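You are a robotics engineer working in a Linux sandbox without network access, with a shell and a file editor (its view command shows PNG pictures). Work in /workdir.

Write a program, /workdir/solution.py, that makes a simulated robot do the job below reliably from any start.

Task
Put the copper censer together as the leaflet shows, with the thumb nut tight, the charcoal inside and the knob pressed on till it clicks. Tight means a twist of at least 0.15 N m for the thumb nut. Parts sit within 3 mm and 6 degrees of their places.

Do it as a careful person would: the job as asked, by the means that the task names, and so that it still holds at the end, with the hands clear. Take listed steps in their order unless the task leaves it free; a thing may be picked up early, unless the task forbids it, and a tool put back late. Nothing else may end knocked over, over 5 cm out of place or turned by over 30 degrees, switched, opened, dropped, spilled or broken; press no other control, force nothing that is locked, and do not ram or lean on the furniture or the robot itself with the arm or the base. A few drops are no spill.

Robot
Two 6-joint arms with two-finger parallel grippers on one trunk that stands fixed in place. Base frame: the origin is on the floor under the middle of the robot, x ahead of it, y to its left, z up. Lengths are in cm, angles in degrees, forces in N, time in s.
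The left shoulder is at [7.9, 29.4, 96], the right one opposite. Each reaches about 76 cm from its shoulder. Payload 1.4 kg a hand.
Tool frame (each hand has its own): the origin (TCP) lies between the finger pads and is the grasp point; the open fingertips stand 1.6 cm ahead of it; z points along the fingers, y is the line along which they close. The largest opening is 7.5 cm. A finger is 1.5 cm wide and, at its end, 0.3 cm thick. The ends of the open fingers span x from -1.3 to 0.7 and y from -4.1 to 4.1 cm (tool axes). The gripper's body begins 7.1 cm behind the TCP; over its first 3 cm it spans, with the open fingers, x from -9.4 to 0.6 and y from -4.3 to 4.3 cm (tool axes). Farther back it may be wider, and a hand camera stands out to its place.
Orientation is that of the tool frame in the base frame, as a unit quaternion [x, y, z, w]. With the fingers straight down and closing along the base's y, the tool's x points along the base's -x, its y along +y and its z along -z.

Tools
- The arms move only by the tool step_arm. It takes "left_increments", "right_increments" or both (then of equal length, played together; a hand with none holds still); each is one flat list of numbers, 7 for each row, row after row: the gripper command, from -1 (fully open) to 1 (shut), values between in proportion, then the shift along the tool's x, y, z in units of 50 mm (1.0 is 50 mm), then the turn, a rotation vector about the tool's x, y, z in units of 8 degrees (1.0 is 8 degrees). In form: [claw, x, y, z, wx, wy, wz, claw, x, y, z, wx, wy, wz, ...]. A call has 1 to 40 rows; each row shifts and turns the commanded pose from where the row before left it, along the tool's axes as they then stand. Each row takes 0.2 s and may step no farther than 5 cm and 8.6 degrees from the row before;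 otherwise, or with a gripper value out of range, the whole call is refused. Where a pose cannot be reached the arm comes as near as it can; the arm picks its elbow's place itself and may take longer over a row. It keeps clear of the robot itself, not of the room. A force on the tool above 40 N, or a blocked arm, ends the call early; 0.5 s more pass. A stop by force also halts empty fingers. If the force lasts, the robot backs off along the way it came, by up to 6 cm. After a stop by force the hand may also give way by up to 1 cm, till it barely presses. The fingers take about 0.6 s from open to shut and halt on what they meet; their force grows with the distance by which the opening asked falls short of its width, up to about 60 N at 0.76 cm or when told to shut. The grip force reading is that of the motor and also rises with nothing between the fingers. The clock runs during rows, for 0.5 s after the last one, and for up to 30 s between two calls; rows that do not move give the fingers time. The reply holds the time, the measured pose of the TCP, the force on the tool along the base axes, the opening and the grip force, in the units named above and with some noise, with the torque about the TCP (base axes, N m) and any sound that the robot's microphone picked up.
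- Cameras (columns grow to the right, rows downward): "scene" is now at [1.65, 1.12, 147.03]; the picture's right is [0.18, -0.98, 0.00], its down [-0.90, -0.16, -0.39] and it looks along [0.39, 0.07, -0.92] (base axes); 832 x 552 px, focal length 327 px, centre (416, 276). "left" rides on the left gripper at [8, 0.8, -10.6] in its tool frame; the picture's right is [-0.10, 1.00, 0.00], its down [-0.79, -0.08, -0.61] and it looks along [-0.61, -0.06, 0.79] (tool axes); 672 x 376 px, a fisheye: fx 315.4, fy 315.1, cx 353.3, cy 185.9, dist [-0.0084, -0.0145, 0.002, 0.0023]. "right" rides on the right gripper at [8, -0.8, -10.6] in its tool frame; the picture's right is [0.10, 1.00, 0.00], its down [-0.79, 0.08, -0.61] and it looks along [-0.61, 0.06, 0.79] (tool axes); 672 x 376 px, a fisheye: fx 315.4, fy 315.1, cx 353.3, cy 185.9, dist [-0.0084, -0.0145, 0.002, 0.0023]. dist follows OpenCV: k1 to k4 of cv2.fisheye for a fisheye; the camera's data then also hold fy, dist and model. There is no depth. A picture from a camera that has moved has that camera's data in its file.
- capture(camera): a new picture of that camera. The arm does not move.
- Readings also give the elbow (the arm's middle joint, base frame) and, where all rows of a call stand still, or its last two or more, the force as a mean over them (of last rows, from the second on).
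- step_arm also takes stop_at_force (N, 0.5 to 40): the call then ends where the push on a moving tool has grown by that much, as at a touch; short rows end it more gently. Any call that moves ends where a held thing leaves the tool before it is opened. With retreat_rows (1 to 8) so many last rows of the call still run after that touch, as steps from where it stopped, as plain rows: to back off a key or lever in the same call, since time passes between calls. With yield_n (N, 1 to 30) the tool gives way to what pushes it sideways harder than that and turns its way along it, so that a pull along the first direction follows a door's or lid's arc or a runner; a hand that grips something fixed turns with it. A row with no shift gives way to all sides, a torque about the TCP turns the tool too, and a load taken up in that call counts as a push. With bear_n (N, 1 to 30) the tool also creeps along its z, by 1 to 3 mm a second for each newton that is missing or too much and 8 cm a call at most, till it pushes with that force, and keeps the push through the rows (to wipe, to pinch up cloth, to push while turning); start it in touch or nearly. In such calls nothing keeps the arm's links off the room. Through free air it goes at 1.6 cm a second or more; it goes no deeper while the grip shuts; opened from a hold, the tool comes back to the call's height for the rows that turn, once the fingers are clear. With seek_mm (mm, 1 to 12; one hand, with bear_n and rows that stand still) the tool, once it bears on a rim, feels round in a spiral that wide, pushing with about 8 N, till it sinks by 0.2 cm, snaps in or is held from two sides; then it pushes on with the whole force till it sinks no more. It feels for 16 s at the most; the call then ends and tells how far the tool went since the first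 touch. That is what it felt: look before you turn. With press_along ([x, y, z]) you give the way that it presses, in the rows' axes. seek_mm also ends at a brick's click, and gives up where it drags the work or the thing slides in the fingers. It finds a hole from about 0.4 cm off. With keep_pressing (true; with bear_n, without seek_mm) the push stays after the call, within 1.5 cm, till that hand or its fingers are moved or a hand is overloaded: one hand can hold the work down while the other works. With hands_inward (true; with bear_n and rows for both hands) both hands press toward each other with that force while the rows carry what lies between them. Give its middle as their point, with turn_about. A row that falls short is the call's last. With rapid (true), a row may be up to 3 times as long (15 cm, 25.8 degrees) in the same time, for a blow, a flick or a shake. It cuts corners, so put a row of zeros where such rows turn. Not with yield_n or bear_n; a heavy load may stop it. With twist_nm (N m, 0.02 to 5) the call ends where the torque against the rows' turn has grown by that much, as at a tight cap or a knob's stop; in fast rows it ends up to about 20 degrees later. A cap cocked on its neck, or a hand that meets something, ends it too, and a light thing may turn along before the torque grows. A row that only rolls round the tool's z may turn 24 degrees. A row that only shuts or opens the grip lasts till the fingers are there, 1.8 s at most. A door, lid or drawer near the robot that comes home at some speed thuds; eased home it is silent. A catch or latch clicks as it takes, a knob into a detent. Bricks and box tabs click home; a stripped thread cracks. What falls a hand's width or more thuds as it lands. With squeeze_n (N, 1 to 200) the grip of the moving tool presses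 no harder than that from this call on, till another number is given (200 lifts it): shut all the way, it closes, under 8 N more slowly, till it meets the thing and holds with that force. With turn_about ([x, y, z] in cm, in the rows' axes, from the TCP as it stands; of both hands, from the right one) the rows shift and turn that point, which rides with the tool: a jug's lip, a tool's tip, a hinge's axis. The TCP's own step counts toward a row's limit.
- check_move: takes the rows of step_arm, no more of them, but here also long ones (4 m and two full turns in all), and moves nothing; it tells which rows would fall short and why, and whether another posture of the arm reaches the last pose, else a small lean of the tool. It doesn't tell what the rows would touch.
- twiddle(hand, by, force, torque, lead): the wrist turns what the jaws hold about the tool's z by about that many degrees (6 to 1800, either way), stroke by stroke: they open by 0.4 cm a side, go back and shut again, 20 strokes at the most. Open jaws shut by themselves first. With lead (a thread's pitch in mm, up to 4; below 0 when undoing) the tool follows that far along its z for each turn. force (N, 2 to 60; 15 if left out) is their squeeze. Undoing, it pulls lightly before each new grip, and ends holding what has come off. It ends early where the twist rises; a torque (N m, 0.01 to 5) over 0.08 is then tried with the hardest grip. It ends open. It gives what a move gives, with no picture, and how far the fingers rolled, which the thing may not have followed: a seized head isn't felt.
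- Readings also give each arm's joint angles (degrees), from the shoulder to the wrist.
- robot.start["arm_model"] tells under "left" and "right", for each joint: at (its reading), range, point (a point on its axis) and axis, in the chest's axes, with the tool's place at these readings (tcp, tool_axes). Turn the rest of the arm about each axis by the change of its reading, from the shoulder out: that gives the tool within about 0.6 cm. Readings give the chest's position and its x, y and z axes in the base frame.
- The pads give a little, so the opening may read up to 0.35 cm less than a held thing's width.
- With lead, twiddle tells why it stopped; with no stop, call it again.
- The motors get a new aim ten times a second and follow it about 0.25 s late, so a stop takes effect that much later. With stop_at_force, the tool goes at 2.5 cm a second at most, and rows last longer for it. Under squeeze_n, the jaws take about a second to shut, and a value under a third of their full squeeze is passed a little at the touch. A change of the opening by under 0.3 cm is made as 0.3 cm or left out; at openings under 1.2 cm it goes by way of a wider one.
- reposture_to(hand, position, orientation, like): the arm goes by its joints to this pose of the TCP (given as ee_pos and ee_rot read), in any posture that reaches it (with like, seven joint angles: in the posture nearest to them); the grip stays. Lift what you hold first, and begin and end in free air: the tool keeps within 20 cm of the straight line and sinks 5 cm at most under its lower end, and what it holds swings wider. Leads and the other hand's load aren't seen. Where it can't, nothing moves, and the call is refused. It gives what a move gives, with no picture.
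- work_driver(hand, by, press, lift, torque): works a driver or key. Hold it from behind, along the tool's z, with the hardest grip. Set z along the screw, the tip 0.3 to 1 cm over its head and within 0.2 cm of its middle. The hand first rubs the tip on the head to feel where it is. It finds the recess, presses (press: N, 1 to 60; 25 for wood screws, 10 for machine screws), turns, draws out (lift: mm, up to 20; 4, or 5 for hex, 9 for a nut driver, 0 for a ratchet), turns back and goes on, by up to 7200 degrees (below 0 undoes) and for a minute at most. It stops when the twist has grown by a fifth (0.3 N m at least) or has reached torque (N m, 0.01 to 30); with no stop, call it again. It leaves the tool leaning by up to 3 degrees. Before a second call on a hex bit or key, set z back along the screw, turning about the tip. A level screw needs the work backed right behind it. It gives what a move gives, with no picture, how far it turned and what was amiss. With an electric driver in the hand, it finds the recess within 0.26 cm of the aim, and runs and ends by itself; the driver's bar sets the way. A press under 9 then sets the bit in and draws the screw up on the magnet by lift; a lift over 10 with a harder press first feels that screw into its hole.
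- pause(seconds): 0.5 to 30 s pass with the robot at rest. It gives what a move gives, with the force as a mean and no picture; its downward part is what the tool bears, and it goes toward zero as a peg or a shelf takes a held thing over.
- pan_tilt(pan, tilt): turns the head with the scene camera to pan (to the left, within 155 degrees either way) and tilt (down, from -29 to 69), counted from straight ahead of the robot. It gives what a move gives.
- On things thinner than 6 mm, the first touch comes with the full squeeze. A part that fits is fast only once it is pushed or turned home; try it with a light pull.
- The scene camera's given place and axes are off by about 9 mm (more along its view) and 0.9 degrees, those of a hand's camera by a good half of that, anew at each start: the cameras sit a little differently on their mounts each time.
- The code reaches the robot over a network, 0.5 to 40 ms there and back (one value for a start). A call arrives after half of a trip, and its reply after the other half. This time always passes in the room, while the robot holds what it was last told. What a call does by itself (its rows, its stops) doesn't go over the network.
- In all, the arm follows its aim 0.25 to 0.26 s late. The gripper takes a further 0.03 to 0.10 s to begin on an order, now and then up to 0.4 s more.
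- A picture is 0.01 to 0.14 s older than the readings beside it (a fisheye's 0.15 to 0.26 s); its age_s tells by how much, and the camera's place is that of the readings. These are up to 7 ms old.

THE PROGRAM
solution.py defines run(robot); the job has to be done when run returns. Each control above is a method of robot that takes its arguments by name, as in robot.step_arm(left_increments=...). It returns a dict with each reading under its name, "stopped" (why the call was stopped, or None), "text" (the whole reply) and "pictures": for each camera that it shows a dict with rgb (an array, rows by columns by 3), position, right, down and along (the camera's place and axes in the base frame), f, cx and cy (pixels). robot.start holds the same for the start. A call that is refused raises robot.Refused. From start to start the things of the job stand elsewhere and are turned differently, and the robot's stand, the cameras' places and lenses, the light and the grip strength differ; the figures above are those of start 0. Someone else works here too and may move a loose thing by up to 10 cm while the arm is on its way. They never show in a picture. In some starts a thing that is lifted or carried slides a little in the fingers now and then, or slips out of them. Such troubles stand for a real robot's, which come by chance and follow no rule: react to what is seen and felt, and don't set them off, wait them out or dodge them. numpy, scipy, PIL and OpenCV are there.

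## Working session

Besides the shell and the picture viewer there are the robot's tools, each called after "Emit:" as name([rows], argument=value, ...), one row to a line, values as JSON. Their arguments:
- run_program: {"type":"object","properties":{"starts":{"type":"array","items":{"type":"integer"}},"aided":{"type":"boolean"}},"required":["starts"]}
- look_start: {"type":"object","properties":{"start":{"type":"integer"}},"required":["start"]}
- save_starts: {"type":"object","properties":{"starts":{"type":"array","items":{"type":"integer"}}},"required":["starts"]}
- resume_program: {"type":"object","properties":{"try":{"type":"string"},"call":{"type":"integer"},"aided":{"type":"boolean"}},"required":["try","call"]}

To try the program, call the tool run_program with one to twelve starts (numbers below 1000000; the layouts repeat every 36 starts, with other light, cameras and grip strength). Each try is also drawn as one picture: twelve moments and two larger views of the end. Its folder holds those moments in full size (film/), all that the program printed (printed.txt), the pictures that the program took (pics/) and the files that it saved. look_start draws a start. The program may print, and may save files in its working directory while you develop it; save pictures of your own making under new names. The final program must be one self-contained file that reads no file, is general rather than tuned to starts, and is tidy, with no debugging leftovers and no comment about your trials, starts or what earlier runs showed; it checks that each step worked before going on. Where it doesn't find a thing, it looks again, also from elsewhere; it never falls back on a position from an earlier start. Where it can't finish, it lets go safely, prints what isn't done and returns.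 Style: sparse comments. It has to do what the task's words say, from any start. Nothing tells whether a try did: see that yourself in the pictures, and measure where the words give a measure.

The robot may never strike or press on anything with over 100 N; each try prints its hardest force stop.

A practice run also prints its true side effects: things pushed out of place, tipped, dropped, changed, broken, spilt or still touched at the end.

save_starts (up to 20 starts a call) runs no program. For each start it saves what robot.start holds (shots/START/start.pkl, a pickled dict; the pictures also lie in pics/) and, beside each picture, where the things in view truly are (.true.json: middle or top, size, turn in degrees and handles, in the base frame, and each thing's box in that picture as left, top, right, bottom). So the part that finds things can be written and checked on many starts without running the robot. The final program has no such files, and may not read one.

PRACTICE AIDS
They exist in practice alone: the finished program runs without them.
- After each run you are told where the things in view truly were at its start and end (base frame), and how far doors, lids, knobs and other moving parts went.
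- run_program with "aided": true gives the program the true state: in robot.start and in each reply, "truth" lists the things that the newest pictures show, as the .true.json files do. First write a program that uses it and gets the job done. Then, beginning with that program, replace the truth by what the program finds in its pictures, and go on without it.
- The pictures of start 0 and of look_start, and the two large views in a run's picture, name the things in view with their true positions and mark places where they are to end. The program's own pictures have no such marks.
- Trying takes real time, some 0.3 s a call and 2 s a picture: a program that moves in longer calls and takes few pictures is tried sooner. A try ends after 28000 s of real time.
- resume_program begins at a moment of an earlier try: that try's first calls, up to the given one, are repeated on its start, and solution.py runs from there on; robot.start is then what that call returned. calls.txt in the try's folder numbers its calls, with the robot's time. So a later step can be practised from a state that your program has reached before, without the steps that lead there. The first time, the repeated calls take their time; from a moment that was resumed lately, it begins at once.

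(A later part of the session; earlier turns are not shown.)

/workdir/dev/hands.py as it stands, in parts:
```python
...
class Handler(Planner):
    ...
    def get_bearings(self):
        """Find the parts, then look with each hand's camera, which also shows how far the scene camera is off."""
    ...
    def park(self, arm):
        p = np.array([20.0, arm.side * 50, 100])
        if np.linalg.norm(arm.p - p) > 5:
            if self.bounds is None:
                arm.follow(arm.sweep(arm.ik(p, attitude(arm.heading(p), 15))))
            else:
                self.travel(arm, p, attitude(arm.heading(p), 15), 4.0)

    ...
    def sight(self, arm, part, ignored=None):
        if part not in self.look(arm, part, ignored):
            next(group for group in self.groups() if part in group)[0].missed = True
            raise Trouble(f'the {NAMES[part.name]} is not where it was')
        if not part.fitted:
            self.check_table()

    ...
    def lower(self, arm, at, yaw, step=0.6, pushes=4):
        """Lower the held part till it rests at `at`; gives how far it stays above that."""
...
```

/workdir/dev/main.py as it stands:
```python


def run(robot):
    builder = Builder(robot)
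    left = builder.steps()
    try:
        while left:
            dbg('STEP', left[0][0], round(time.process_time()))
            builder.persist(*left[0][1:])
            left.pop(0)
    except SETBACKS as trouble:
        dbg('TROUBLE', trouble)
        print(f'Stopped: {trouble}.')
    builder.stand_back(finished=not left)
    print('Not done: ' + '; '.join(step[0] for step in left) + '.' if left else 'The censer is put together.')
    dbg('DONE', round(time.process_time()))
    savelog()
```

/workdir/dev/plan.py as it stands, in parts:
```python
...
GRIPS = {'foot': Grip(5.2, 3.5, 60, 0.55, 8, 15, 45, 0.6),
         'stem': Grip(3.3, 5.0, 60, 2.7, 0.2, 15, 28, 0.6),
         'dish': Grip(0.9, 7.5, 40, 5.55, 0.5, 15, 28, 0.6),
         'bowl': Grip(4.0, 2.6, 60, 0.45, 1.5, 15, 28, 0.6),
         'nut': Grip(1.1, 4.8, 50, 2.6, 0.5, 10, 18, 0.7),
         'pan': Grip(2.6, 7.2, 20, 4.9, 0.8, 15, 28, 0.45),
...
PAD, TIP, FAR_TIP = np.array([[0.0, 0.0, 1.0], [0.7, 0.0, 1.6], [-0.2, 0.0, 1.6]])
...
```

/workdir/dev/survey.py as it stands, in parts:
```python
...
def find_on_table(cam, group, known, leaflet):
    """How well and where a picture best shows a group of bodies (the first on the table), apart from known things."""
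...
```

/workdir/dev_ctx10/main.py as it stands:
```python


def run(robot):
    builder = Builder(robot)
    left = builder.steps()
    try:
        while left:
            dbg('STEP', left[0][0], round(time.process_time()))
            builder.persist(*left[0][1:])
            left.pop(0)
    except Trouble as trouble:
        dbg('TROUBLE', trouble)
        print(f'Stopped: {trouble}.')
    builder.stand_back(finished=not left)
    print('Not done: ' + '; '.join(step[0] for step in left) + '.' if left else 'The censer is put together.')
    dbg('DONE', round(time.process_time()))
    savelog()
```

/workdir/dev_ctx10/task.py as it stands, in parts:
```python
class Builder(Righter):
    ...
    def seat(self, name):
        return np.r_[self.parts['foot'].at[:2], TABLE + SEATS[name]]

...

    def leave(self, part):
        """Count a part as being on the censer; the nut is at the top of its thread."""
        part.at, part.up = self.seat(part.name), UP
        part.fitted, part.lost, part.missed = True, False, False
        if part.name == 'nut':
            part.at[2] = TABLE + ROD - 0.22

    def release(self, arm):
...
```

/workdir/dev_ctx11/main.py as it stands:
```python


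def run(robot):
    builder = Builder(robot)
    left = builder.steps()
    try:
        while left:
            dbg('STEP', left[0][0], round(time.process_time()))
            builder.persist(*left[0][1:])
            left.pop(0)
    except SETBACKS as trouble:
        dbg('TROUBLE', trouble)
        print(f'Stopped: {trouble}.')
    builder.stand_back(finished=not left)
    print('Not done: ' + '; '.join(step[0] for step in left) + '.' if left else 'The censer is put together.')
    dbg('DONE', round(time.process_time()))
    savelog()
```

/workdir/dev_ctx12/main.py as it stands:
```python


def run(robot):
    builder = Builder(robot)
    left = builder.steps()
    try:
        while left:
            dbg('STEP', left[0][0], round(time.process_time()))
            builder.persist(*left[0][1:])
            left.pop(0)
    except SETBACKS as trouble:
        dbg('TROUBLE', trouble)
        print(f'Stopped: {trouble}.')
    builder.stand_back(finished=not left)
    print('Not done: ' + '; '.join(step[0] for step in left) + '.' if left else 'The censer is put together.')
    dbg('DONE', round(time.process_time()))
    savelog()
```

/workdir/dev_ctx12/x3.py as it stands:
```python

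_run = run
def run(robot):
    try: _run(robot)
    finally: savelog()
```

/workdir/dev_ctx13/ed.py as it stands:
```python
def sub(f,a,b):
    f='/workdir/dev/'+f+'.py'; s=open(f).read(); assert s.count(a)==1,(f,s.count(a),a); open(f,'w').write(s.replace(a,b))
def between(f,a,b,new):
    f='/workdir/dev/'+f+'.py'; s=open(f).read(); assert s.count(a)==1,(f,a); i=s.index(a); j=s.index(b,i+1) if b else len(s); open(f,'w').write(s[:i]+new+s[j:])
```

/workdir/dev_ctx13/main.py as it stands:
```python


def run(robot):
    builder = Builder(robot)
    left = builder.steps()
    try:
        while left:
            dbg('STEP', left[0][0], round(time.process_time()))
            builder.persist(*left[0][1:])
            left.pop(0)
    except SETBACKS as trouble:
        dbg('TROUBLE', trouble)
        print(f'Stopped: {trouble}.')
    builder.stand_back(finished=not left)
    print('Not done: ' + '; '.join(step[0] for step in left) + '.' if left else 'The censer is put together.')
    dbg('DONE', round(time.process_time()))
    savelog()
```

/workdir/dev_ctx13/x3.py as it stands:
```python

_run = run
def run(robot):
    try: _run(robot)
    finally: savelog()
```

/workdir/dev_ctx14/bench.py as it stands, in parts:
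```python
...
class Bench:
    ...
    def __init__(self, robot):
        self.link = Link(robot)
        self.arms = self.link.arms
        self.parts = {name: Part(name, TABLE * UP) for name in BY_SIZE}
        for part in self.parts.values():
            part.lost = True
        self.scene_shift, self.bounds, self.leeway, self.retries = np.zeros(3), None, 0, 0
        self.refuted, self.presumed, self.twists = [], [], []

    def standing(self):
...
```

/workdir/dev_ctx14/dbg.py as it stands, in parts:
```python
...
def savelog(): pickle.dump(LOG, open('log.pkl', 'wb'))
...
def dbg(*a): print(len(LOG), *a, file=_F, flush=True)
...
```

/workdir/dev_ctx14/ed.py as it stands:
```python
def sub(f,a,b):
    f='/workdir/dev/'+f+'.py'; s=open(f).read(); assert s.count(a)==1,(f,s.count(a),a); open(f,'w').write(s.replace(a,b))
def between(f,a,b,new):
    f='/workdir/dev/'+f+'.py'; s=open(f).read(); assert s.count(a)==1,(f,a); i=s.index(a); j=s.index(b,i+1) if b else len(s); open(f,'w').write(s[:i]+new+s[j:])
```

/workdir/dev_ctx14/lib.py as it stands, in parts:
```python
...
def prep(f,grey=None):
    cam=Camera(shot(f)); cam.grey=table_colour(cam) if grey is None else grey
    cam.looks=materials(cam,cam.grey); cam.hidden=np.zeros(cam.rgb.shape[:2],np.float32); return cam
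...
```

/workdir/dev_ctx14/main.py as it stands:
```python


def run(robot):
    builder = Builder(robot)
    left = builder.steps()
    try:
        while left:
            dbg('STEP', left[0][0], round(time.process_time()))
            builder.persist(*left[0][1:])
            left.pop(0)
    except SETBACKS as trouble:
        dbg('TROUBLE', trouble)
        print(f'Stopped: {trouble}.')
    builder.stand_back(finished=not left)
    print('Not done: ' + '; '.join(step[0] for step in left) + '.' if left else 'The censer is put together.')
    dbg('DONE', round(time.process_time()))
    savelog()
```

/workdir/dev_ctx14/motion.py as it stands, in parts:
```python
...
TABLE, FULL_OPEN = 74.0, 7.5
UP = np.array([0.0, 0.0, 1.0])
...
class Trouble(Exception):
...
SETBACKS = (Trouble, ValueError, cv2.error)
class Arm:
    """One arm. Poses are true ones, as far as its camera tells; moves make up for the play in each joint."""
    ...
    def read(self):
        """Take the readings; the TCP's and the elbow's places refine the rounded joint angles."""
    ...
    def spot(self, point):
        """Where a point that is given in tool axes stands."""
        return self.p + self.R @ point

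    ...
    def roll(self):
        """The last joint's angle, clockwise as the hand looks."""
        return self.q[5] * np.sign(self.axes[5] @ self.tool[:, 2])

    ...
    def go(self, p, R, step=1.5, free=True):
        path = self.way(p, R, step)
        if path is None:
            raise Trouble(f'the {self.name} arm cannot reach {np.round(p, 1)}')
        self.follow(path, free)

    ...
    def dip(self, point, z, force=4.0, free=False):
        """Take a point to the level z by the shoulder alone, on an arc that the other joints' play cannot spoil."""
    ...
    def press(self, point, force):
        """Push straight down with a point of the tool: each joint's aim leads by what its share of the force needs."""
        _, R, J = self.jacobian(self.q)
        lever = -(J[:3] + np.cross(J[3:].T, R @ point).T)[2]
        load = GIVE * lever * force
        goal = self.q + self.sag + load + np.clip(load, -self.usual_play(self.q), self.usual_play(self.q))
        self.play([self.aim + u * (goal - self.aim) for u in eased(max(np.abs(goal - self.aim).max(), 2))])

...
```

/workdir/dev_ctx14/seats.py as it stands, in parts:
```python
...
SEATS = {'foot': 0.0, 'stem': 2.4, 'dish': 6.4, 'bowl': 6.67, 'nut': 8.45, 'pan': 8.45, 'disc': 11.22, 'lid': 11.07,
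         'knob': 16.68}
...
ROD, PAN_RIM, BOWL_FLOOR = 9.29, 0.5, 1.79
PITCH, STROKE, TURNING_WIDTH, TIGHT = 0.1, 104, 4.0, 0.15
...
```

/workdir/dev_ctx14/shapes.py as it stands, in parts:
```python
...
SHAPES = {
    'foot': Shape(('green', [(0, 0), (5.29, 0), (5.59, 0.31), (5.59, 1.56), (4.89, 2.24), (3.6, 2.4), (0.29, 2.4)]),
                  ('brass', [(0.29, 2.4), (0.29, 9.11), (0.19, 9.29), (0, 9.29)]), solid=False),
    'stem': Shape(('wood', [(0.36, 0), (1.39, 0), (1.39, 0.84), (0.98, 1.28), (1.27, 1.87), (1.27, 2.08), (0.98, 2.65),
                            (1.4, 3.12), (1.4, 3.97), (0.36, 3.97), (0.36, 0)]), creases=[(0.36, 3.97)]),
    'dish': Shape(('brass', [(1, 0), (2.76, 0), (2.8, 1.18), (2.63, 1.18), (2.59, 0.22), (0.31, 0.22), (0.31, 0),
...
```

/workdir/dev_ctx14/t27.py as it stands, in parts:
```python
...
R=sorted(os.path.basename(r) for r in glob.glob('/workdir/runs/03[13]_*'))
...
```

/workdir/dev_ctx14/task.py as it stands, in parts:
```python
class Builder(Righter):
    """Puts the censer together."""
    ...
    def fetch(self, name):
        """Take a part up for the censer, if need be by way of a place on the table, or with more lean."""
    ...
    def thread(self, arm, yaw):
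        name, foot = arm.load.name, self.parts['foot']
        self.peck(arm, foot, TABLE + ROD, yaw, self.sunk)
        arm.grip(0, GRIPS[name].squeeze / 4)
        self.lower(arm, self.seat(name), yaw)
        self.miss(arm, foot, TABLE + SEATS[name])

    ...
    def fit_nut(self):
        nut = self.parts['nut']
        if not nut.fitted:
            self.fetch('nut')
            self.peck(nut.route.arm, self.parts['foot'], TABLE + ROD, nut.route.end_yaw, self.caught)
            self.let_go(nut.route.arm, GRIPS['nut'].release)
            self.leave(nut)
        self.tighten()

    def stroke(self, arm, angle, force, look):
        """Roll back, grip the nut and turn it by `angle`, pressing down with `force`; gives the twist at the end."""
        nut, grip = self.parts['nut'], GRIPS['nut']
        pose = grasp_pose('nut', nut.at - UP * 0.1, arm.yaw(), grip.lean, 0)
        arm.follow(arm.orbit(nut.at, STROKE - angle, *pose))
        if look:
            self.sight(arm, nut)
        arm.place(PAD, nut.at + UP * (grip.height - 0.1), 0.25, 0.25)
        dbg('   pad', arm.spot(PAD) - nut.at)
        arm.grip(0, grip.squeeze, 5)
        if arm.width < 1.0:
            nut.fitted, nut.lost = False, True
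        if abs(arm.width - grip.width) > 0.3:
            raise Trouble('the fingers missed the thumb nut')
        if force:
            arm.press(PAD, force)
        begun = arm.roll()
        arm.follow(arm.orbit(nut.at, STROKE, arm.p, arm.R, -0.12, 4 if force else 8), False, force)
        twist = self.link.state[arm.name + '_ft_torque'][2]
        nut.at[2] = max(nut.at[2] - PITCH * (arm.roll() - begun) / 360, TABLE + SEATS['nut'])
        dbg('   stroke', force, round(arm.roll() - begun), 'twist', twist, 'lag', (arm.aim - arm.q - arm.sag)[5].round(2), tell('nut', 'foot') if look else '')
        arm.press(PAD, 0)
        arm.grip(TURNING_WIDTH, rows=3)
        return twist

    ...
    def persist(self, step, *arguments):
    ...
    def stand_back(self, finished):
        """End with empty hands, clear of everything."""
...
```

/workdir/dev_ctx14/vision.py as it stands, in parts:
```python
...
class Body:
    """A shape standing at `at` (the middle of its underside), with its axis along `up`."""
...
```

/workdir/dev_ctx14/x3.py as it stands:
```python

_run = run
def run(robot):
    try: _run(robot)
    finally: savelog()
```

View /workdir/runs/056_start388/film.png

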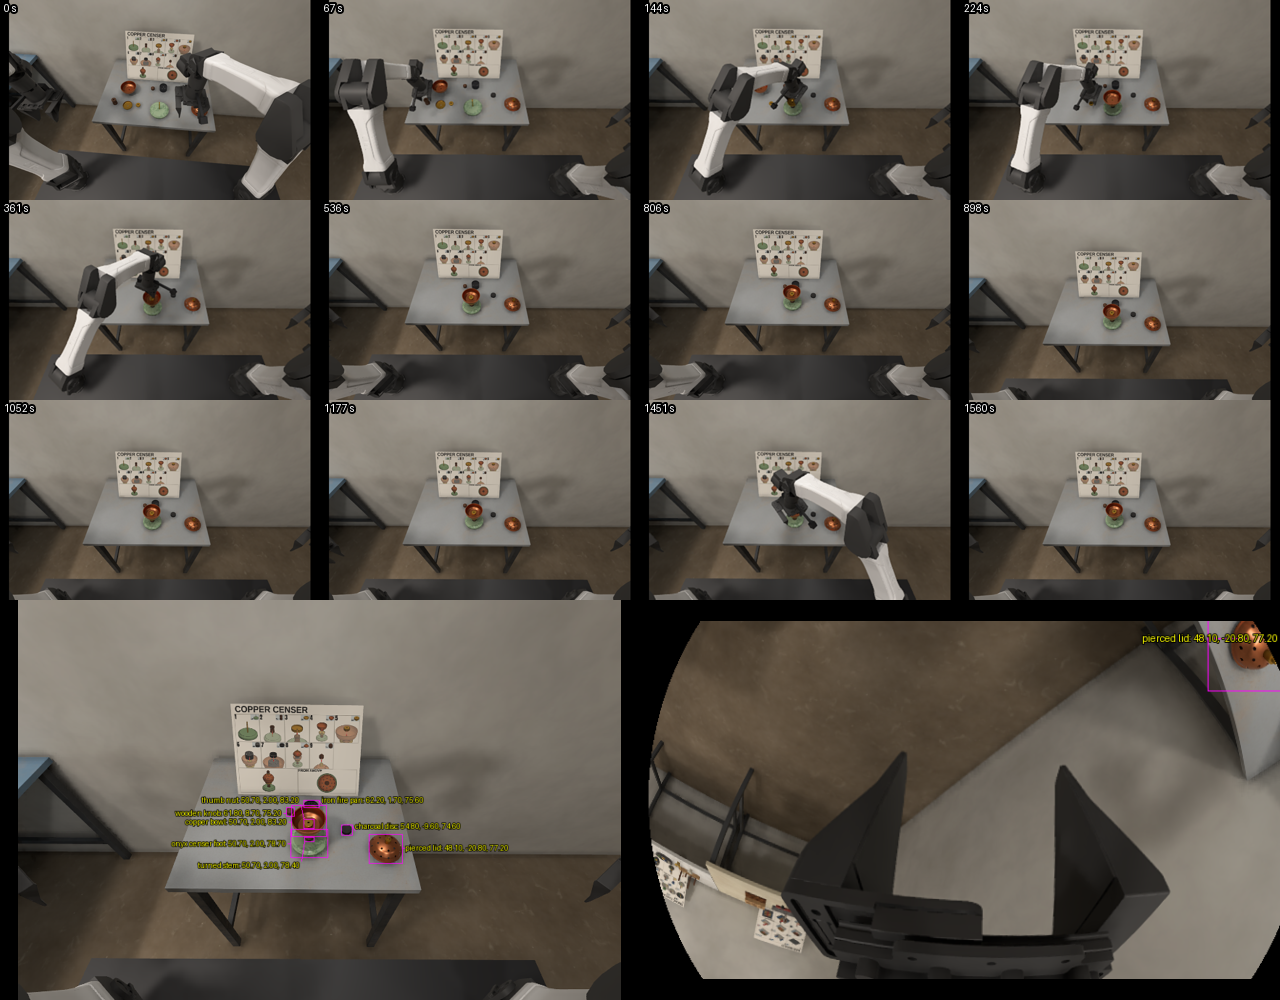

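```bash
cd /workdir; python3 - <<'EOF'
import cv2,numpy as np
d='/workdir/runs/056_start388/pics/'
ns=[163,171,174,178,189,194,212,232,250,254,258,278,295,333,338,342,360,376,388,400,403,408,412,458,462,479,483,495,508,556,560,580]
t=[]
for n in ns:
    im=cv2.imread(f'{d}{n}_left.png')[::-1,::-1][130:376,200:440]; im=(255*(im/255)**.6).astype(np.uint8).copy()
    cv2.putText(im,str(n),(3,14),0,.5,(0,255,255),1); t.append(im)
cv2.imwrite('/workdir/pics/m1.png',np.vstack([np.hstack(t[i:i+8]) for i in range(0,len(t),8)]))
EOF
cat > dev/t70.py <<'EOF'
exec(open('/workdir/dev/lib.py').read())
d='/workdir/runs/056_start388/pics/'
for n in (5,245,302,395,422,471,525,567,591,633):
    cam=prep(f'{d}{n:03d}_scene.png')
    G=[Body(SHAPES[k],np.r_[47,3,TABLE+SEATS[k]]) for k in (('foot','stem','dish','bowl') if n>5 else ('foot',))]
    print(n,find_on_table(cam,G,[],None))
EOF
python3 dev/t70.py; grep -n "STROKE\|TURNING_WIDTH\|TIGHT\|PITCH\|ATTEMPTS" dev/seats.py dev/shapes.py dev/task.py | head -8; cat dev/seats.py
```

```text
5 (np.float64(0.7284448742866516), array([45.44,  4.68, 74.  ]))
245 (np.float64(0.9290029406547546), array([46.01,  4.19, 74.  ]))
302 (np.float64(0.9362410306930542), array([46.55,  5.18, 74.  ]))
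395 (np.float64(0.935556948184967), array([49.4 ,  4.77, 74.  ]))
422 (np.float64(0.9440513849258423), array([49.4 ,  4.77, 74.  ]))
471 (np.float64(0.9445637464523315), array([49.4 ,  4.77, 74.  ]))
525 (np.float64(0.9382112622261047), array([49.98,  3.35, 74.  ]))
567 (np.float64(0.9382688403129578), array([50.16,  3.68, 74.  ]))
591 (np.float64(0.926496684551239), array([50.59,  3.38, 74.  ]))
633 (np.float64(0.9197275042533875), array([50.7 ,  3.23, 74.  ]))
dev/seats.py:14:PITCH, STROKE, TURNING_WIDTH, TIGHT = 0.1, 104, 4.0, 0.15
dev/seats.py:20:ATTEMPTS = 10
dev/task.py:107:        arm.follow(arm.orbit(arm.held().at, STROKE, arm.p, arm.R, -0.15), False)
dev/task.py:273:        arm.follow(arm.orbit(nut.at, STROKE - angle, *pose))
dev/task.py:286:        arm.follow(arm.orbit(nut.at, STROKE, arm.p, arm.R, -0.12, 4 if force else 8), False, force)
dev/task.py:288:        nut.at[2] = max(nut.at[2] - PITCH * (arm.roll() - begun) / 360, TABLE + SEATS['nut'])
dev/task.py:291:        arm.grip(TURNING_WIDTH, rows=3)
dev/task.py:299:            good += twist > TIGHT + 0.08
NAMES = {'foot': 'foot', 'stem': 'stem', 'dish': 'ash dish', 'bowl': 'bowl', 'nut': 'thumb nut', 'pan': 'fire pan',
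         'disc': 'charcoal', 'lid': 'lid', 'knob': 'knob'}
BY_SIZE = ('foot', 'lid', 'bowl', 'dish', 'pan', 'stem', 'disc', 'nut', 'knob')

# The height of each part's underside in the finished censer, in the leaflet's order.
SEATS = {'foot': 0.0, 'stem': 2.4, 'dish': 6.4, 'bowl': 6.67, 'nut': 8.45, 'pan': 8.45, 'disc': 11.22, 'lid': 11.07,
         'knob': 16.68}
SUPPORTS = {'pan': 'bowl', 'disc': 'pan', 'lid': 'bowl', 'knob': 'lid'}
SLACK = {'pan': 0.17, 'disc': 0.19, 'lid': 0.22, 'knob': 0.25}
DEPTHS = {'lid': 0.22, 'knob': 0.35}
THREADED = ('stem', 'dish', 'bowl')
ON_ROD = (*THREADED, 'nut')
ROD, PAN_RIM, BOWL_FLOOR = 9.29, 0.5, 1.79
PITCH, STROKE, TURNING_WIDTH, TIGHT = 0.1, 104, 4.0, 0.15

# The tilts at which a fallen part can come to rest.
LIES = {'stem': (90,), 'dish': (90, 180), 'bowl': (43, 180), 'nut': (90, 180), 'pan': (90, 180), 'disc': (90,),
        'knob': (90,)}
REVERSIBLE = ('stem', 'disc')
ATTEMPTS = 10
```

View /workdir/pics/m1.png

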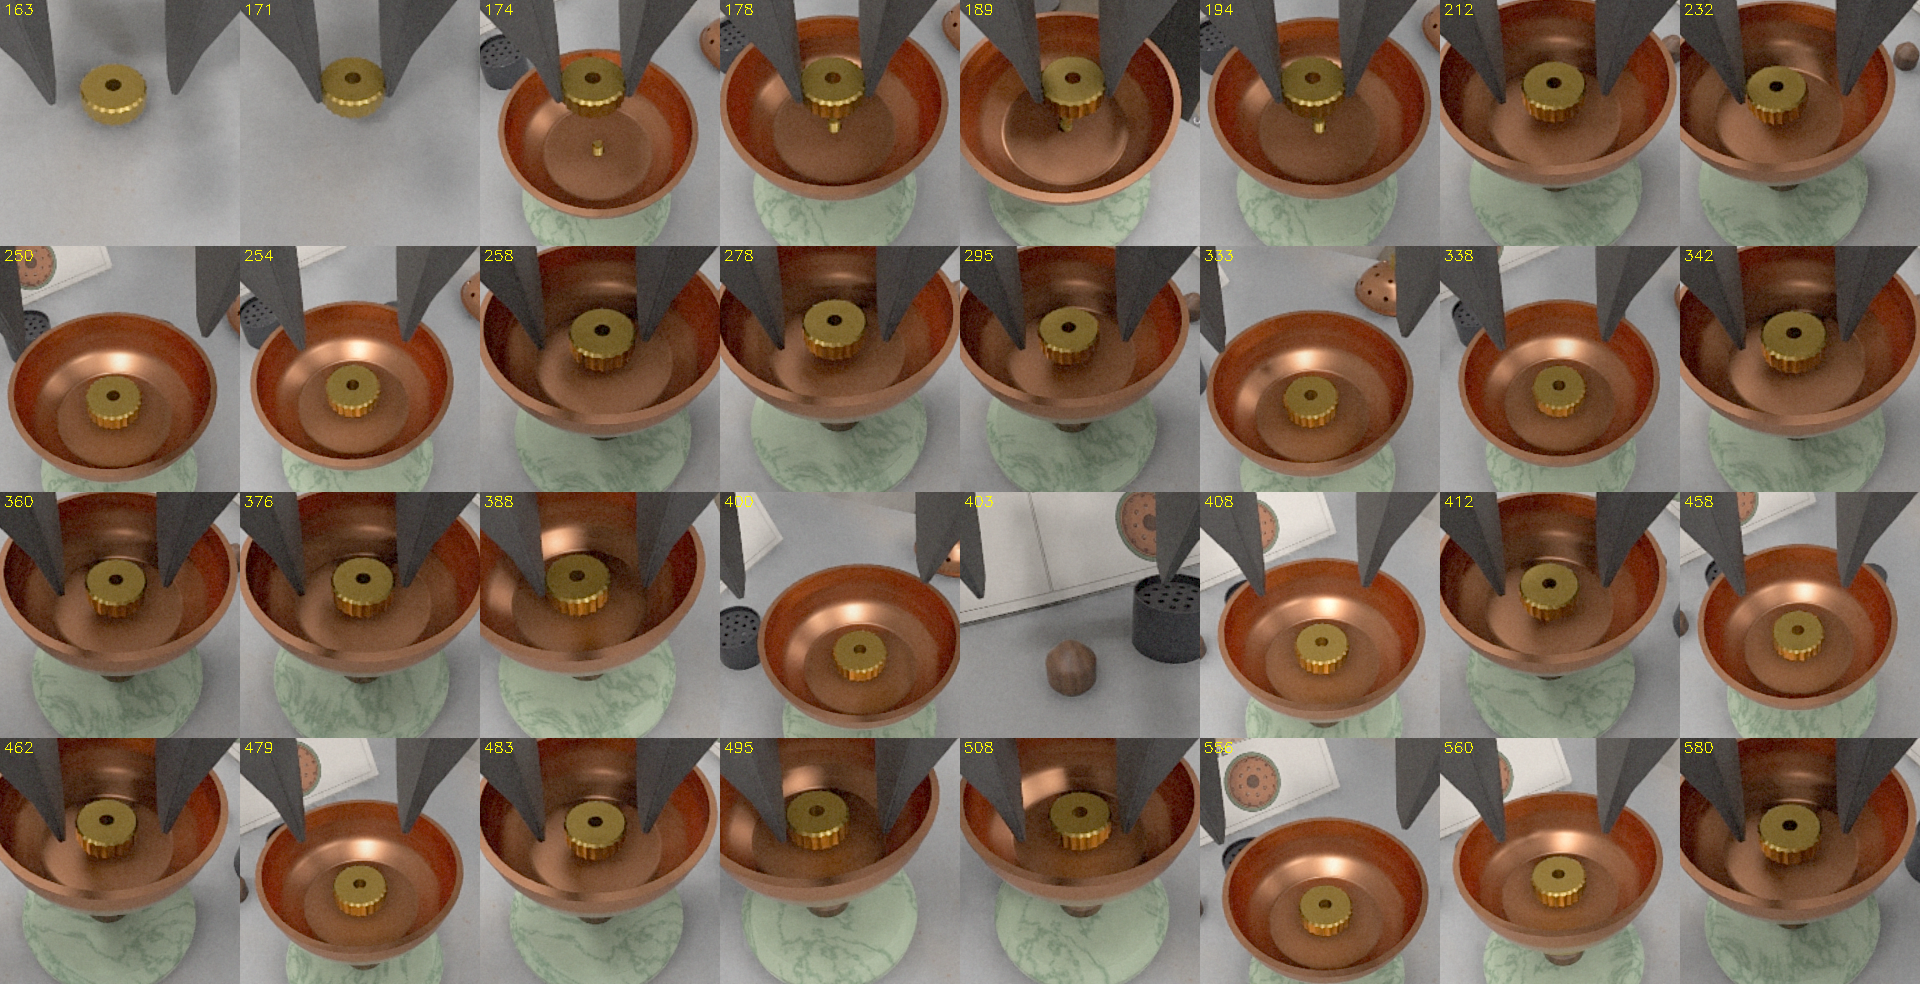

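```bash
cd /workdir; ./build.sh main.py x3.py; sed -n 175,210p runs/056_start388/calls.txt | tr '\n' ';'
```

```text
175 291.9 s step_arm;176 293.5 s step_arm;177 295.0 s step_arm;178 302.9 s step_arm;179 304.0 s pause;180 304.0 s capture;181 305.6 s step_arm;182 306.5 s step_arm;183 308.6 s step_arm;184 310.4 s step_arm;185 318.3 s step_arm;186 319.4 s step_arm;187 320.7 s step_arm;188 328.7 s step_arm;189 330.2 s step_arm;190 332.3 s step_arm;191 334.0 s step_arm;192 342.0 s step_arm;193 343.1 s step_arm;194 344.4 s step_arm;195 352.7 s step_arm;196 353.7 s pause;197 354.7 s pause;198 354.7 s capture;199 356.5 s step_arm;200 357.4 s step_arm;201 358.4 s step_arm;202 359.3 s step_arm;203 361.0 s step_arm;204 362.5 s step_arm;205 364.0 s step_arm;206 365.1 s step_arm;207 366.4 s step_arm;208 372.6 s step_arm;209 373.6 s pan_tilt;210 373.6 s capture;
```

Emit:
run_program(starts=[388], aided=true)

```text
start 388: the program ran to its end; ended at 876 s after 484 calls; force stops 0; side effects: none; picture: runs/057_start388/film.png
truly, at the start (base frame, cm): onyx censer foot middle [45.5, 3.0, 78.7], turned -117.0 degrees; turned stem middle [48.8, 30.7, 76.0], turned -23.0 degrees; brass ash dish middle [47.4, 22.5, 74.6], turned -171.0 degrees; copper bowl middle [58.8, 23.7, 76.5], turned -112.0 degrees; iron fire pan middle [62.2, 1.7, 75.6], turned 126.0 degrees; charcoal disc middle [54.8, -9.6, 74.6], turned 105.0 degrees; pierced lid middle [48.1, -20.8, 77.2], turned -179.0 degrees; thumb nut middle [48.1, 16.2, 74.7], turned -87.0 degrees; wooden knob middle [61.8, 8.7, 75.2], turned -139.0 degrees
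truly, at the end (base frame, cm): onyx censer foot middle [46.0, 3.2, 78.7], turned 60.0 degrees; turned stem middle [46.0, 3.3, 78.4], turned 119.0 degrees; copper bowl middle [46.0, 3.2, 83.2], turned 34.0 degrees; iron fire pan middle [46.0, 3.2, 84.1], turned 130.0 degrees; charcoal disc middle [45.9, 3.2, 85.8], turned 134.0 degrees; pierced lid middle [46.0, 3.3, 88.3], turned -152.0 degrees; wooden knob middle [46.0, 3.3, 91.9], turned -151.0 degrees
The censer is put together.
```

```bash
cd /workdir; cp final_v4.py solution.py; awk '/STEP screw/,/TIGHT/' runs/057_start388/dbg.txt | grep -v "search\|^[0-9]* *fit\|still\| hold" | cut -c1-220 | tail -75
```

```text
164       dip -0.9185444348790099 aim-q -3.543517569699638 sag -0.6560717535482622 play 1.7206429505282839
165       dip -0.8768653264773292 aim-q -3.963610300102154 sag -0.6560717535482622 play 1.720358158428238
165    pull -0.32174519642838817 0.12313467352267082
170 LOOK left p [45.17  3.4  84.94] shift [ 0.1   0.97 -0.59] twist [ 2.38  0.72 -0.45] foot[0.32 0.34] stem[0.22 0.34] dish[0.22 0.34] bowl[0.22 0.34] nut[0.32 0.34] pan[0.3  0.64] disc[0.45 0.45] knob[0.11 0.55] 
171       nudge [-1.37  0.  ] -> [-0.21  0.29] stiff [0.7  1.09]
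171    pad [-0.14 -0.02  0.81]
173    stroke 0 201 twist 0.07 lag -1.46 TRUE nut off [0.1 0. ] z 0.66 tilt 1 rel 66 base yaw -119
177       nudge [-0.77 -0.67] -> [-0.35  0.25] stiff [0.7  1.09]
178       dip -0.051289914764169 aim-q -2.273778755893403 sag -0.5057192356861021 play 1.7312318279043717
178    pad [-0.13 -0.05  0.95]
180    stroke 0 202 twist 0.06 lag -1.14 
186 LOOK left p [45.89  3.36 85.21] shift [ 0.11  0.99 -0.58] twist [ 2.42  0.26 -0.4 ] foot[0.22 0.3 ] stem[0.22 0.3 ] dish[0.22 0.3 ] bowl[0.22 0.3 ] nut[0.22 0.3 ] pan[0.24 0.57] disc[0.5  0.37] knob[0.01 0.44] 
187       dip 0.06856457629095303 aim-q 1.358034541398915 sag -0.44658226238917054 play 1.7665898914018061
187    pad [0.13 0.15 1.07]
189    stroke 0 202 twist 0.1 lag -1.24 TRUE nut off [0. 0.] z 0.46 tilt 1 rel 19 base yaw -121
192    pad [0.01 0.15 1.18]
194    stroke 0 202 twist 0.04 lag -1.23 
199 LOOK left p [45.66  3.34 85.15] shift [ 0.09  0.98 -0.61] twist [ 2.28  0.17 -0.36] foot[0.29 0.16] stem[0.19 0.26] dish[0.19 0.26] bowl[0.19 0.26] nut[0.29 0.16] pan[0.24 0.56] disc[0.53 0.35] knob[-0.03  0.41] 
200       dip 0.11151308544579308 aim-q 1.5153595541252614 sag -0.35503446339920774 play 1.8109706902551772
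201       nudge [-0.49  0.74] -> [-0.47  0.2 ] stiff [0.6  0.95]
202       nudge [-0.47  0.  ] -> [0.4  0.22] stiff [0.71 0.95]
202    pad [ 0.13 -0.17  1.24]
204    stroke 0 203 twist 0.02 lag -1.38 TRUE nut off [ 0.  -0.1] z 0.46 tilt 1 rel 334 base yaw -125
208       dip -0.1462022908139602 aim-q 1.3324791435788867 sag -0.411159603936864 play 1.780117689643515
208    pad [-0.19  0.11  0.85]
210    stroke 0 203 twist 0.05 lag -1.4 
215 LOOK left p [45.97  3.39 85.15] shift [ 0.08  0.96 -0.63] twist [ 2.37  0.21 -0.34] foot[0.24 0.17] stem[0.14 0.27] dish[0.14 0.27] bowl[0.14 0.27] nut[0.24 0.17] pan[0.21 0.57] disc[0.49 0.37] knob[-0.07  0.42] 
216       dip 0.23588691690049757 aim-q 1.7231500732054172 sag -0.2543425650875205 play 1.8776472527856745
217       dip -0.14878258581897796 aim-q 1.790604512928745 sag -0.2543425650875205 play 1.8722697354345388
218       nudge [-0.5   0.95] -> [-0.04  0.21] stiff [0.6  1.06]
218    pad [-0.04 -0.05  0.9 ]
220    stroke 0 203 twist 0.06 lag -1.09 TRUE nut off [ 0.1 -0.1] z 0.26 tilt 1 rel 290 base yaw -132
223    pad [-0.04 -0.02  0.77]
225    stroke 0 203 twist 0.04 lag -0.92 
230 LOOK left p [46.13  3.47 85.12] shift [ 0.09  1.   -0.62] twist [ 2.26  0.04 -0.43] foot[0.3  0.23] stem[0.3  0.33] dish[0.2  0.33] bowl[0.2  0.33] nut[0.3  0.23] pan[0.26 0.59] disc[0.54 0.4 ] knob[-0.03  0.43] 
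231       nudge [-0.   -1.21] -> [-0.65  0.35] stiff [0.67 0.96]
232       dip 0.26332556927867756 aim-q 1.9950222937330793 sag -0.08606364646028214 play 1.9726678186496167
233       dip -0.14478553146683737 aim-q 2.023365466948583 sag -0.08606364646028214 play 1.968393355986947
234       nudge [-0.69  0.72] -> [-0.5  -0.06] stiff [0.6  0.94]
235       nudge [-0.5 -0. ] -> [ 0.06 -0.  ] stiff [0.62 0.94]
235    pad [ 0.05 -0.03  0.97]
237    stroke 0 201 twist 0.06 lag -1.37 TRUE nut off [ 0.1 -0.1] z 0.16 tilt 1 rel 262 base yaw -155
242 LOOK left p [46.09  2.94 85.11] shift [ 0.06  0.97 -0.61] twist [ 2.44  0.7  -0.43] foot[0.24 0.29] stem[0.24 0.39] dish[0.24 0.39] bowl[0.24 0.29] nut[0.24 0.29] pan[0.29 0.65] disc[0.46 0.46] knob[0.09 0.56] 
243       nudge [-0.    1.23] -> [-0.52  0.38] stiff [0.74 0.89]
244       dip 0.36478244154626793 aim-q 2.406077362595539 sag 0.14459643735538616 play 2.1135284066734656
245       dip -0.3227855080520783 aim-q 2.2154546014528265 sag 0.14459643735538616 play 2.106020914890711
246       dip 0.43907347259690255 aim-q -1.514907725774492 sag 0.3470725729383753 play 2.00147103886984
247       dip -0.10610457235833337 aim-q 2.3352687045944407 sag 0.34301025760438736 play 1.993086289099872
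248       nudge [-0.51  0.87] -> [-0.44  0.  ] stiff [0.76 0.88]
249       nudge [-0.44  0.  ] -> [-0.1   0.06] stiff [0.73 0.88]
250       dip -0.14721915479358927 aim-q -1.8755965814032294 sag 0.24527386870729284 play 2.055265057787146
250    pad [-0.03 -0.    0.85]
252    stroke 0 204 twist 0.07 lag -1.34 TRUE nut off [0.1 0. ] z 0.26 tilt 2 rel 66 base yaw -163
258 LOOK left p [46.39  3.15 85.01] shift [ 0.07  0.96 -0.63] twist [ 2.36  0.18 -0.33] foot[0.24 0.16] stem[0.24 0.26] dish[0.24 0.26] bowl[0.24 0.26] nut[0.24 0.16] pan[0.2  0.56] disc[0.5  0.37] knob[-0.06  0.41] 
259       dip 0.32770416393373125 aim-q 2.7076221384115513 sag 0.42902340574216974 play 2.16272723315186
260       dip -0.5372151509034637 aim-q 2.3070221273735427 sag 0.42902340574216974 play 2.1517243603452374
261       nudge [0.   1.54] -> [0.27 0.26] stiff [0.87 0.93]
262       dip 0.2564517318986077 aim-q -1.4654798802642404 sag 0.547240564675347 play 2.0936150537198226
263       dip -0.13180996556697266 aim-q 2.572645440874517 sag 0.5177232804930442 play 2.0742053906822444
263    pad [ 0.02 -0.13  0.87]
265    stroke 0 203 twist 0.32 lag -2.39 TRUE nut off [0. 0.] z 0.06 tilt 0 rel 294 base yaw 125
270 LOOK left p [46.43  3.7  84.76] shift [ 0.05  0.86 -0.61] twist [ 2.98  0.67 -0.84] foot[0.05 0.64] stem[0.15 0.64] dish[0.15 0.64] bowl[0.05 0.64] nut[0.05 0.64] pan[0.04 1.02] lid[0.42 1.18] knob[-0.12  0.88] 
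271       nudge [-0.    1.32] -> [-0.45  0.36] stiff [0.95 0.87]
272       dip -0.16839363940049168 aim-q 2.386982291333048 sag 0.43158121939436367 play 2.012513825936098
273       nudge [-0.47  0.52] -> [-0.35  0.31] stiff [0.85 0.88]
273    pad [-0.15 -0.01  0.96]
276    stroke 12 53 twist 0.51 lag -3.6 TRUE nut off [0. 0.] z 0.06 tilt 0 rel 281 base yaw 86
281 LOOK left p [46.15  3.82 84.38] shift [ 0.13  0.86 -0.43] twist [ 2.84  0.78 -0.95] foot[0.18 0.79] stem[0.18 0.79] dish[0.18 0.79] bowl[0.18 0.79] nut[0.18 0.79] pan[0.04 1.11] lid[0.39 1.61] knob[-0.09  0.95] 
282       nudge [ 0.72 -1.68] -> [ 0.67 -0.17] stiff [1.16 1.33]
283       nudge [ 0.67 -0.  ] -> [ 0.02 -0.09] stiff [1.17 1.33]
283    pad [ 0.05 -0.    1.07]
286    stroke 12 51 twist 0.61 lag -4.24 TRUE nut off [0. 0.] z 0.06 tilt 0 rel 279 base yaw 60
289       dip -0.15260631702929572 aim-q -1.99236867426918 sag 0.43158121939436367 play 2.028304209054917
290    lift [-0.2   0.16 -0.44] [-0.41  0.43 -1.18 -0.27  0.09 -0.46]
290 TIGHT TRUE nut off [0. 0.] z 0.06 tilt 0 rel 278 base yaw 60
```

```bash
cd /workdir; cat > solution.py <<'EOF'
def run(robot):
    def show(r):
        print({k: r[k] for k in r if k.startswith('left_') })
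        for t in r.get('truth', []):
            if t['name'].split()[-1] in ('nut', 'foot', 'bowl'): print('  ', t['name'], t['centre'], t['tilt'])
    show(robot.start)
    robot.pause(seconds=0.5)
    show(robot.capture(camera='left'))
    r = robot.step_arm(left_increments=[1, 0, 0, 0, 0, 0, 0] * 5, squeeze_n=50)
    show(r)
    show(robot.capture(camera='left'))
EOF
```

```text
(no output)
```

Emit:
resume_program(try="056_start388", call=204, aided=true)

```text
start 388: the program ran to its end; ended at 365 s after 4 calls; force stops 0; side effects: none; picture: runs/058_start388/film.png
truly, at the start (base frame, cm): onyx censer foot middle [45.5, 3.0, 78.7], turned -117.0 degrees; turned stem middle [48.8, 30.7, 76.0], turned -23.0 degrees; brass ash dish middle [47.4, 22.5, 74.6], turned -171.0 degrees; copper bowl middle [58.8, 23.7, 76.5], turned -112.0 degrees; iron fire pan middle [62.2, 1.7, 75.6], turned 126.0 degrees; charcoal disc middle [54.8, -9.6, 74.6], turned 105.0 degrees; pierced lid middle [48.1, -20.8, 77.2], turned -179.0 degrees; thumb nut middle [48.1, 16.2, 74.7], turned -87.0 degrees; wooden knob middle [61.8, 8.7, 75.2], turned -139.0 degrees
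truly, at the end (base frame, cm): onyx censer foot middle [45.7, 3.2, 78.7], turned -120.0 degrees; turned stem middle [45.8, 3.1, 78.4], turned -61.0 degrees; copper bowl middle [45.8, 3.2, 83.2], turned -145.0 degrees; iron fire pan middle [62.2, 1.7, 75.6], turned 126.0 degrees; charcoal disc middle [54.8, -9.6, 74.6], turned 105.0 degrees; pierced lid middle [48.1, -20.8, 77.2], turned -179.0 degrees; thumb nut middle [45.7, 3.2, 83.7], turned 109.0 degrees; wooden knob middle [61.8, 8.7, 75.2], turned -139.0 degrees; leaflet middle [79.1, 6.3, 87.3], turned -91.0 degrees
{'left_ee_pos': [45.81, 1.69, 86.38], 'left_ee_rot': [-0.559, 0.826, 0.022, 0.073], 'left_wrist_force': [-2.2, 0.7, -1.0], 'left_ft_torque': [-0.01, -0.04, 0.05], 'left_gripper_width': 0.0, 'left_gripper_force': 38.5, 'left_joint angles': [33.3, 50.6, 0.0, 57.4, 71.1, 98.6, 101.5], 'left_elbow': [24.7, 17.71, 112.71]}
   onyx censer foot [45.7, 3.2, 78.7] 0
   copper bowl [45.8, 3.2, 83.2] 0
   thumb nut [45.7, 3.2, 83.7] 0
{}
   onyx censer foot [45.7, 3.2, 78.7] 0
   copper bowl [45.8, 3.2, 83.2] 0
   thumb nut [45.7, 3.2, 83.7] 0
{'left_ee_pos': [45.82, 1.68, 86.4], 'left_ee_rot': [-0.559, 0.826, 0.022, 0.073], 'left_wrist_force': [-1.2, 1.8, -0.7], 'left_mean force': [-1.97, 1.2, -0.63], 'left_ft_torque': [-0.02, 0.0, -0.01], 'left_gripper_width': 0.0, 'left_gripper_force': 38.3, 'left_joint angles': [33.3, 50.6, 0.0, 57.4, 71.1, 98.6, 101.5], 'left_elbow': [24.7, 17.71, 112.71]}
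   onyx censer foot [45.7, 3.2, 78.7] 0
   copper bowl [45.8, 3.2, 83.2] 0
   thumb nut [45.7, 3.2, 83.7] 0
{}
   onyx censer foot [45.7, 3.2, 78.7] 0
   copper bowl [45.8, 3.2, 83.2] 0
   thumb nut [45.7, 3.2, 83.7] 0
```

```bash
cd /workdir; cp final_v4.py solution.py; ls runs/058_start388/pics; grep -n "'nut'" dev/shapes.py -A3 | head; python3 - <<'EOF'
import cv2,numpy as np,glob
fs=['/workdir/runs/056_start388/pics/212_left.png','/workdir/runs/056_start388/pics/232_left.png']+sorted(f for f in glob.glob('/workdir/runs/058_start388/pics/*left.png'))
t=[]
for f in fs:
    im=cv2.imread(f)[::-1,::-1][130:376,200:440]; im=cv2.resize((255*(im/255)**.6).astype(np.uint8),None,fx=1.6,fy=1.6,interpolation=cv2.INTER_CUBIC)
    cv2.putText(im,f.split('/')[-1],(3,14),0,.5,(0,255,255),1); t.append(im)
cv2.imwrite('/workdir/pics/m1.png',np.hstack(t))
EOF
```

```text
242_left.json
242_left.png
244_left.json
244_left.png
15:    'nut': Shape(('brass', [(0.29, 0), (0.93, 0), (0.93, 0.49), (1.37, 0.49), (1.37, 1.25), (1.24, 1.38), (0.29, 1.38),
16-                            (0.29, 0)]), creases=[(0.29, 1.38)]),
17-    'pan': Shape(('black', [(0, 2.57), (2.3, 2.57), (2.3, 0), (2.48, 0), (2.47, 3.27), (2.3, 3.27), (2.3, 2.77),
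18-                            (0, 2.77)]), mark=Mark(3.3, 2.3, -4, 0.4)),
```

View /workdir/pics/m1.png

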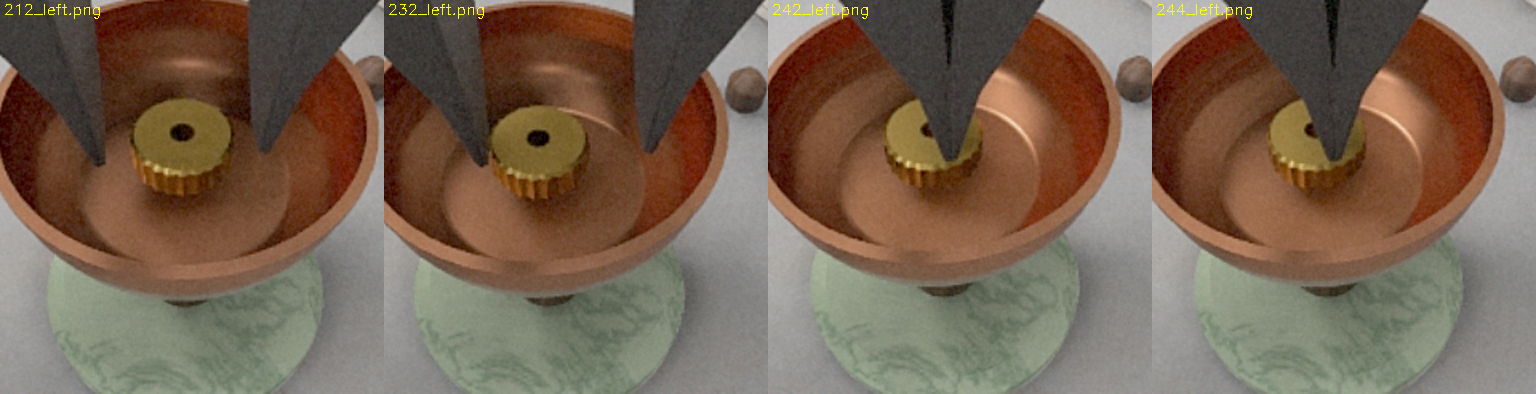

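```bash
cd /workdir; cat runs/04[0-9]_*/dbg.txt runs/05*/dbg.txt 2>/dev/null | grep "   pad" | tr -d '[]' | awk '{print $3,$4,$5}' | python3 -c "
import sys,numpy as np
a=np.loadtxt(sys.stdin); print(len(a),np.percentile(a[:,2],[0,1,50,99,100]),(a[:,2]>1.3).sum(),(a[:,2]>1.4).sum(),np.percentile(np.hypot(a[:,0],a[:,1]),[50,99,100]))"
python3 - <<'EOF'
exec(open('/workdir/dev/ed.py').read())
sub('bench','''        self.refuted, self.presumed, self.twists = [], [], []
''','''        self.refuted, self.presumed, self.twists, self.turns = [], [], [], 0.0
''')
sub('bench','''    def leave(self, part):
        """Count a part as being on the censer; the nut is at the top of its thread."""
''','''    def nut_level(self):
        return TABLE + max(ROD - 0.22 - PITCH * self.turns, SEATS['nut'])

    def leave(self, part):
        """Count a part as being on the censer."""
''')
sub('bench','''            part.at[2] = TABLE + ROD - 0.22
''','''            part.at[2] = self.nut_level()
''')
sub('task','''        if not nut.fitted:
            self.fetch('nut')
''','''        if not nut.fitted:
            self.turns = 0.0
            self.fetch('nut')
''')
sub('task','''    def stroke(self, arm, angle, force, look):''','''    def grip_nut(self, arm, look):
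        """Grip the nut. Where the fingers stay on top of it, the hand rises, looks, and comes down wider and lower."""
        nut, grip = self.parts['nut'], GRIPS['nut']
        for again in (False, True, True):
            if again:
                dbg('   AGAIN', arm.width)
                arm.press(PAD, 0)
                arm.grip(TURNING_WIDTH + 0.4, rows=4)
                arm.dip(PAD, nut.at[2] + 2.4)
            if look or again:
                self.sight(arm, nut)
            goal = (self.seat('nut') if again else nut.at) + UP * (grip.height - 0.1)
            arm.nudge(PAD, goal, 0.15 if again else 0.35, 2)
            arm.place(PAD, goal, 0.25, 0.25)
            dbg('   pad', arm.spot(PAD) - nut.at)
            if arm.spot(PAD)[2] < nut.at[2] + grip.height + 0.3:
                arm.grip(0, grip.squeeze, 5)
                if abs(arm.width - grip.width) < 0.3:
                    return
        if arm.width < 1.0:
            nut.fitted, nut.lost = False, True
        raise Trouble('the fingers missed the thumb nut')

    def stroke(self, arm, angle, force, look):''')
between('task','''        if look:
            self.sight(arm, nut)
        arm.place(PAD, nut.at''','''        if force:
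            arm.press(PAD, force)''','''        self.grip_nut(arm, look)
''')
sub('task','''        nut.at[2] = max(nut.at[2] - PITCH * (arm.roll() - begun) / 360, TABLE + SEATS['nut'])
''','''        self.turns += (arm.roll() - begun) / 360
        nut.at[2] = self.nut_level()
''')
EOF
cat > dev/x5.py <<'EOF'

def run(robot):
    try:
        B = Builder(robot)
        for n in ('stem', 'dish', 'bowl', 'nut'):
            B.leave(B.parts[n]); B.parts[n].lost = True
        for arm in B.arms: arm.grip(4, rows=4); B.park(arm) if False else None
        arm = B.arms[0]; arm.go(arm.p + UP * 8, arm.R)
        B.turns = 1.0
        B.get_bearings()
        count, place, nudge = [0], Arm.place, Arm.nudge
        def wrong(self, point, goal, *a):
            count[0] += 1
            if count[0] in (2, 11): goal = goal + UP * 1.0
            if count[0] in (5, 14):
                self.dip(point, goal[2] + 1.2); self.nudge(point, goal + self.R[:, 1] * 1.0, 0.1, 3); self.dip(point, goal[2], free=True); return
            place(self, point, goal, *a)
        Arm.place = wrong
        try: B.persist(B.fit_nut)
        except SETBACKS as e: print('failed', e)
        B.stand_back(True); print('ok')
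    finally: savelog()
EOF
./build.sh main.py x5.py; sed -n '/def stroke/,/def holds_twist/p' dev/task.py
```

```text
504 [0.76  0.77  1.015 1.24  1.25 ] 0 0 [0.13038405 0.24589393 0.25238859]
    def stroke(self, arm, angle, force, look):
        """Roll back, grip the nut and turn it by `angle`, pressing down with `force`; gives the twist at the end."""
        nut, grip = self.parts['nut'], GRIPS['nut']
        pose = grasp_pose('nut', nut.at - UP * 0.1, arm.yaw(), grip.lean, 0)
        arm.follow(arm.orbit(nut.at, STROKE - angle, *pose))
        self.grip_nut(arm, look)
        if force:
            arm.press(PAD, force)
        begun = arm.roll()
        arm.follow(arm.orbit(nut.at, STROKE, arm.p, arm.R, -0.12, 4 if force else 8), False, force)
        twist = self.link.state[arm.name + '_ft_torque'][2]
        self.turns += (arm.roll() - begun) / 360
        nut.at[2] = self.nut_level()
        dbg('   stroke', force, round(arm.roll() - begun), 'twist', twist, 'lag', (arm.aim - arm.q - arm.sag)[5].round(2), tell('nut', 'foot') if look else '')
        arm.press(PAD, 0)
        arm.grip(TURNING_WIDTH, rows=3)
        return twist

    def holds_twist(self, arm, idle):
```

Emit:
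resume_program(try="056_start388", call=204, aided=true)

```text
start 388: the program crashed; ended at 366 s after 2 calls; force stops 0; side effects: none; picture: runs/059_start388/film.png
truly, at the start (base frame, cm): onyx censer foot middle [45.5, 3.0, 78.7], turned -117.0 degrees; turned stem middle [48.8, 30.7, 76.0], turned -23.0 degrees; brass ash dish middle [47.4, 22.5, 74.6], turned -171.0 degrees; copper bowl middle [58.8, 23.7, 76.5], turned -112.0 degrees; iron fire pan middle [62.2, 1.7, 75.6], turned 126.0 degrees; charcoal disc middle [54.8, -9.6, 74.6], turned 105.0 degrees; pierced lid middle [48.1, -20.8, 77.2], turned -179.0 degrees; thumb nut middle [48.1, 16.2, 74.7], turned -87.0 degrees; wooden knob middle [61.8, 8.7, 75.2], turned -139.0 degrees
truly, at the end (base frame, cm): onyx censer foot middle [45.7, 3.2, 78.7], turned -120.0 degrees; turned stem middle [45.8, 3.1, 78.4], turned -61.0 degrees; copper bowl middle [45.8, 3.2, 83.2], turned -145.0 degrees; iron fire pan middle [62.2, 1.7, 75.6], turned 126.0 degrees; charcoal disc middle [54.8, -9.6, 74.6], turned 105.0 degrees; pierced lid middle [48.1, -20.8, 77.2], turned -179.0 degrees; thumb nut middle [45.7, 3.2, 83.7], turned 109.0 degrees; wooden knob middle [61.8, 8.7, 75.2], turned -139.0 degrees; leaflet middle [79.1, 6.3, 87.3], turned -91.0 degrees
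Traceback (most recent call last):
  File "solution.py", line 2297, in run
    arm = B.arms[0]; arm.go(arm.p + UP * 8, arm.R)
                     ~~~~~~^^^^^^^^^^^^^^^^^^^^^^^
  File "solution.py", line 266, in go
    raise Trouble(f'the {self.name} arm cannot reach {np.round(p, 1)}')
<run_path>.Trouble: the left arm cannot reach [45.8  1.7 94.4]
```

```bash
cd /workdir; cp final_v4.py solution.py; grep "stroke\|AGAIN\|pad\|RETRY\|TIGHT\|!" runs/059_start388/dbg.txt | cut -c1-170
```

```text
(no output)
```

```bash
cd /workdir; sed -i 's/arm.go(arm.p + UP \* 8, arm.R)/arm.dip(PAD, 92); arm.dip(PAD, 95)/' dev/x5.py; ./build.sh main.py x5.py
```

```text
(no output)
```

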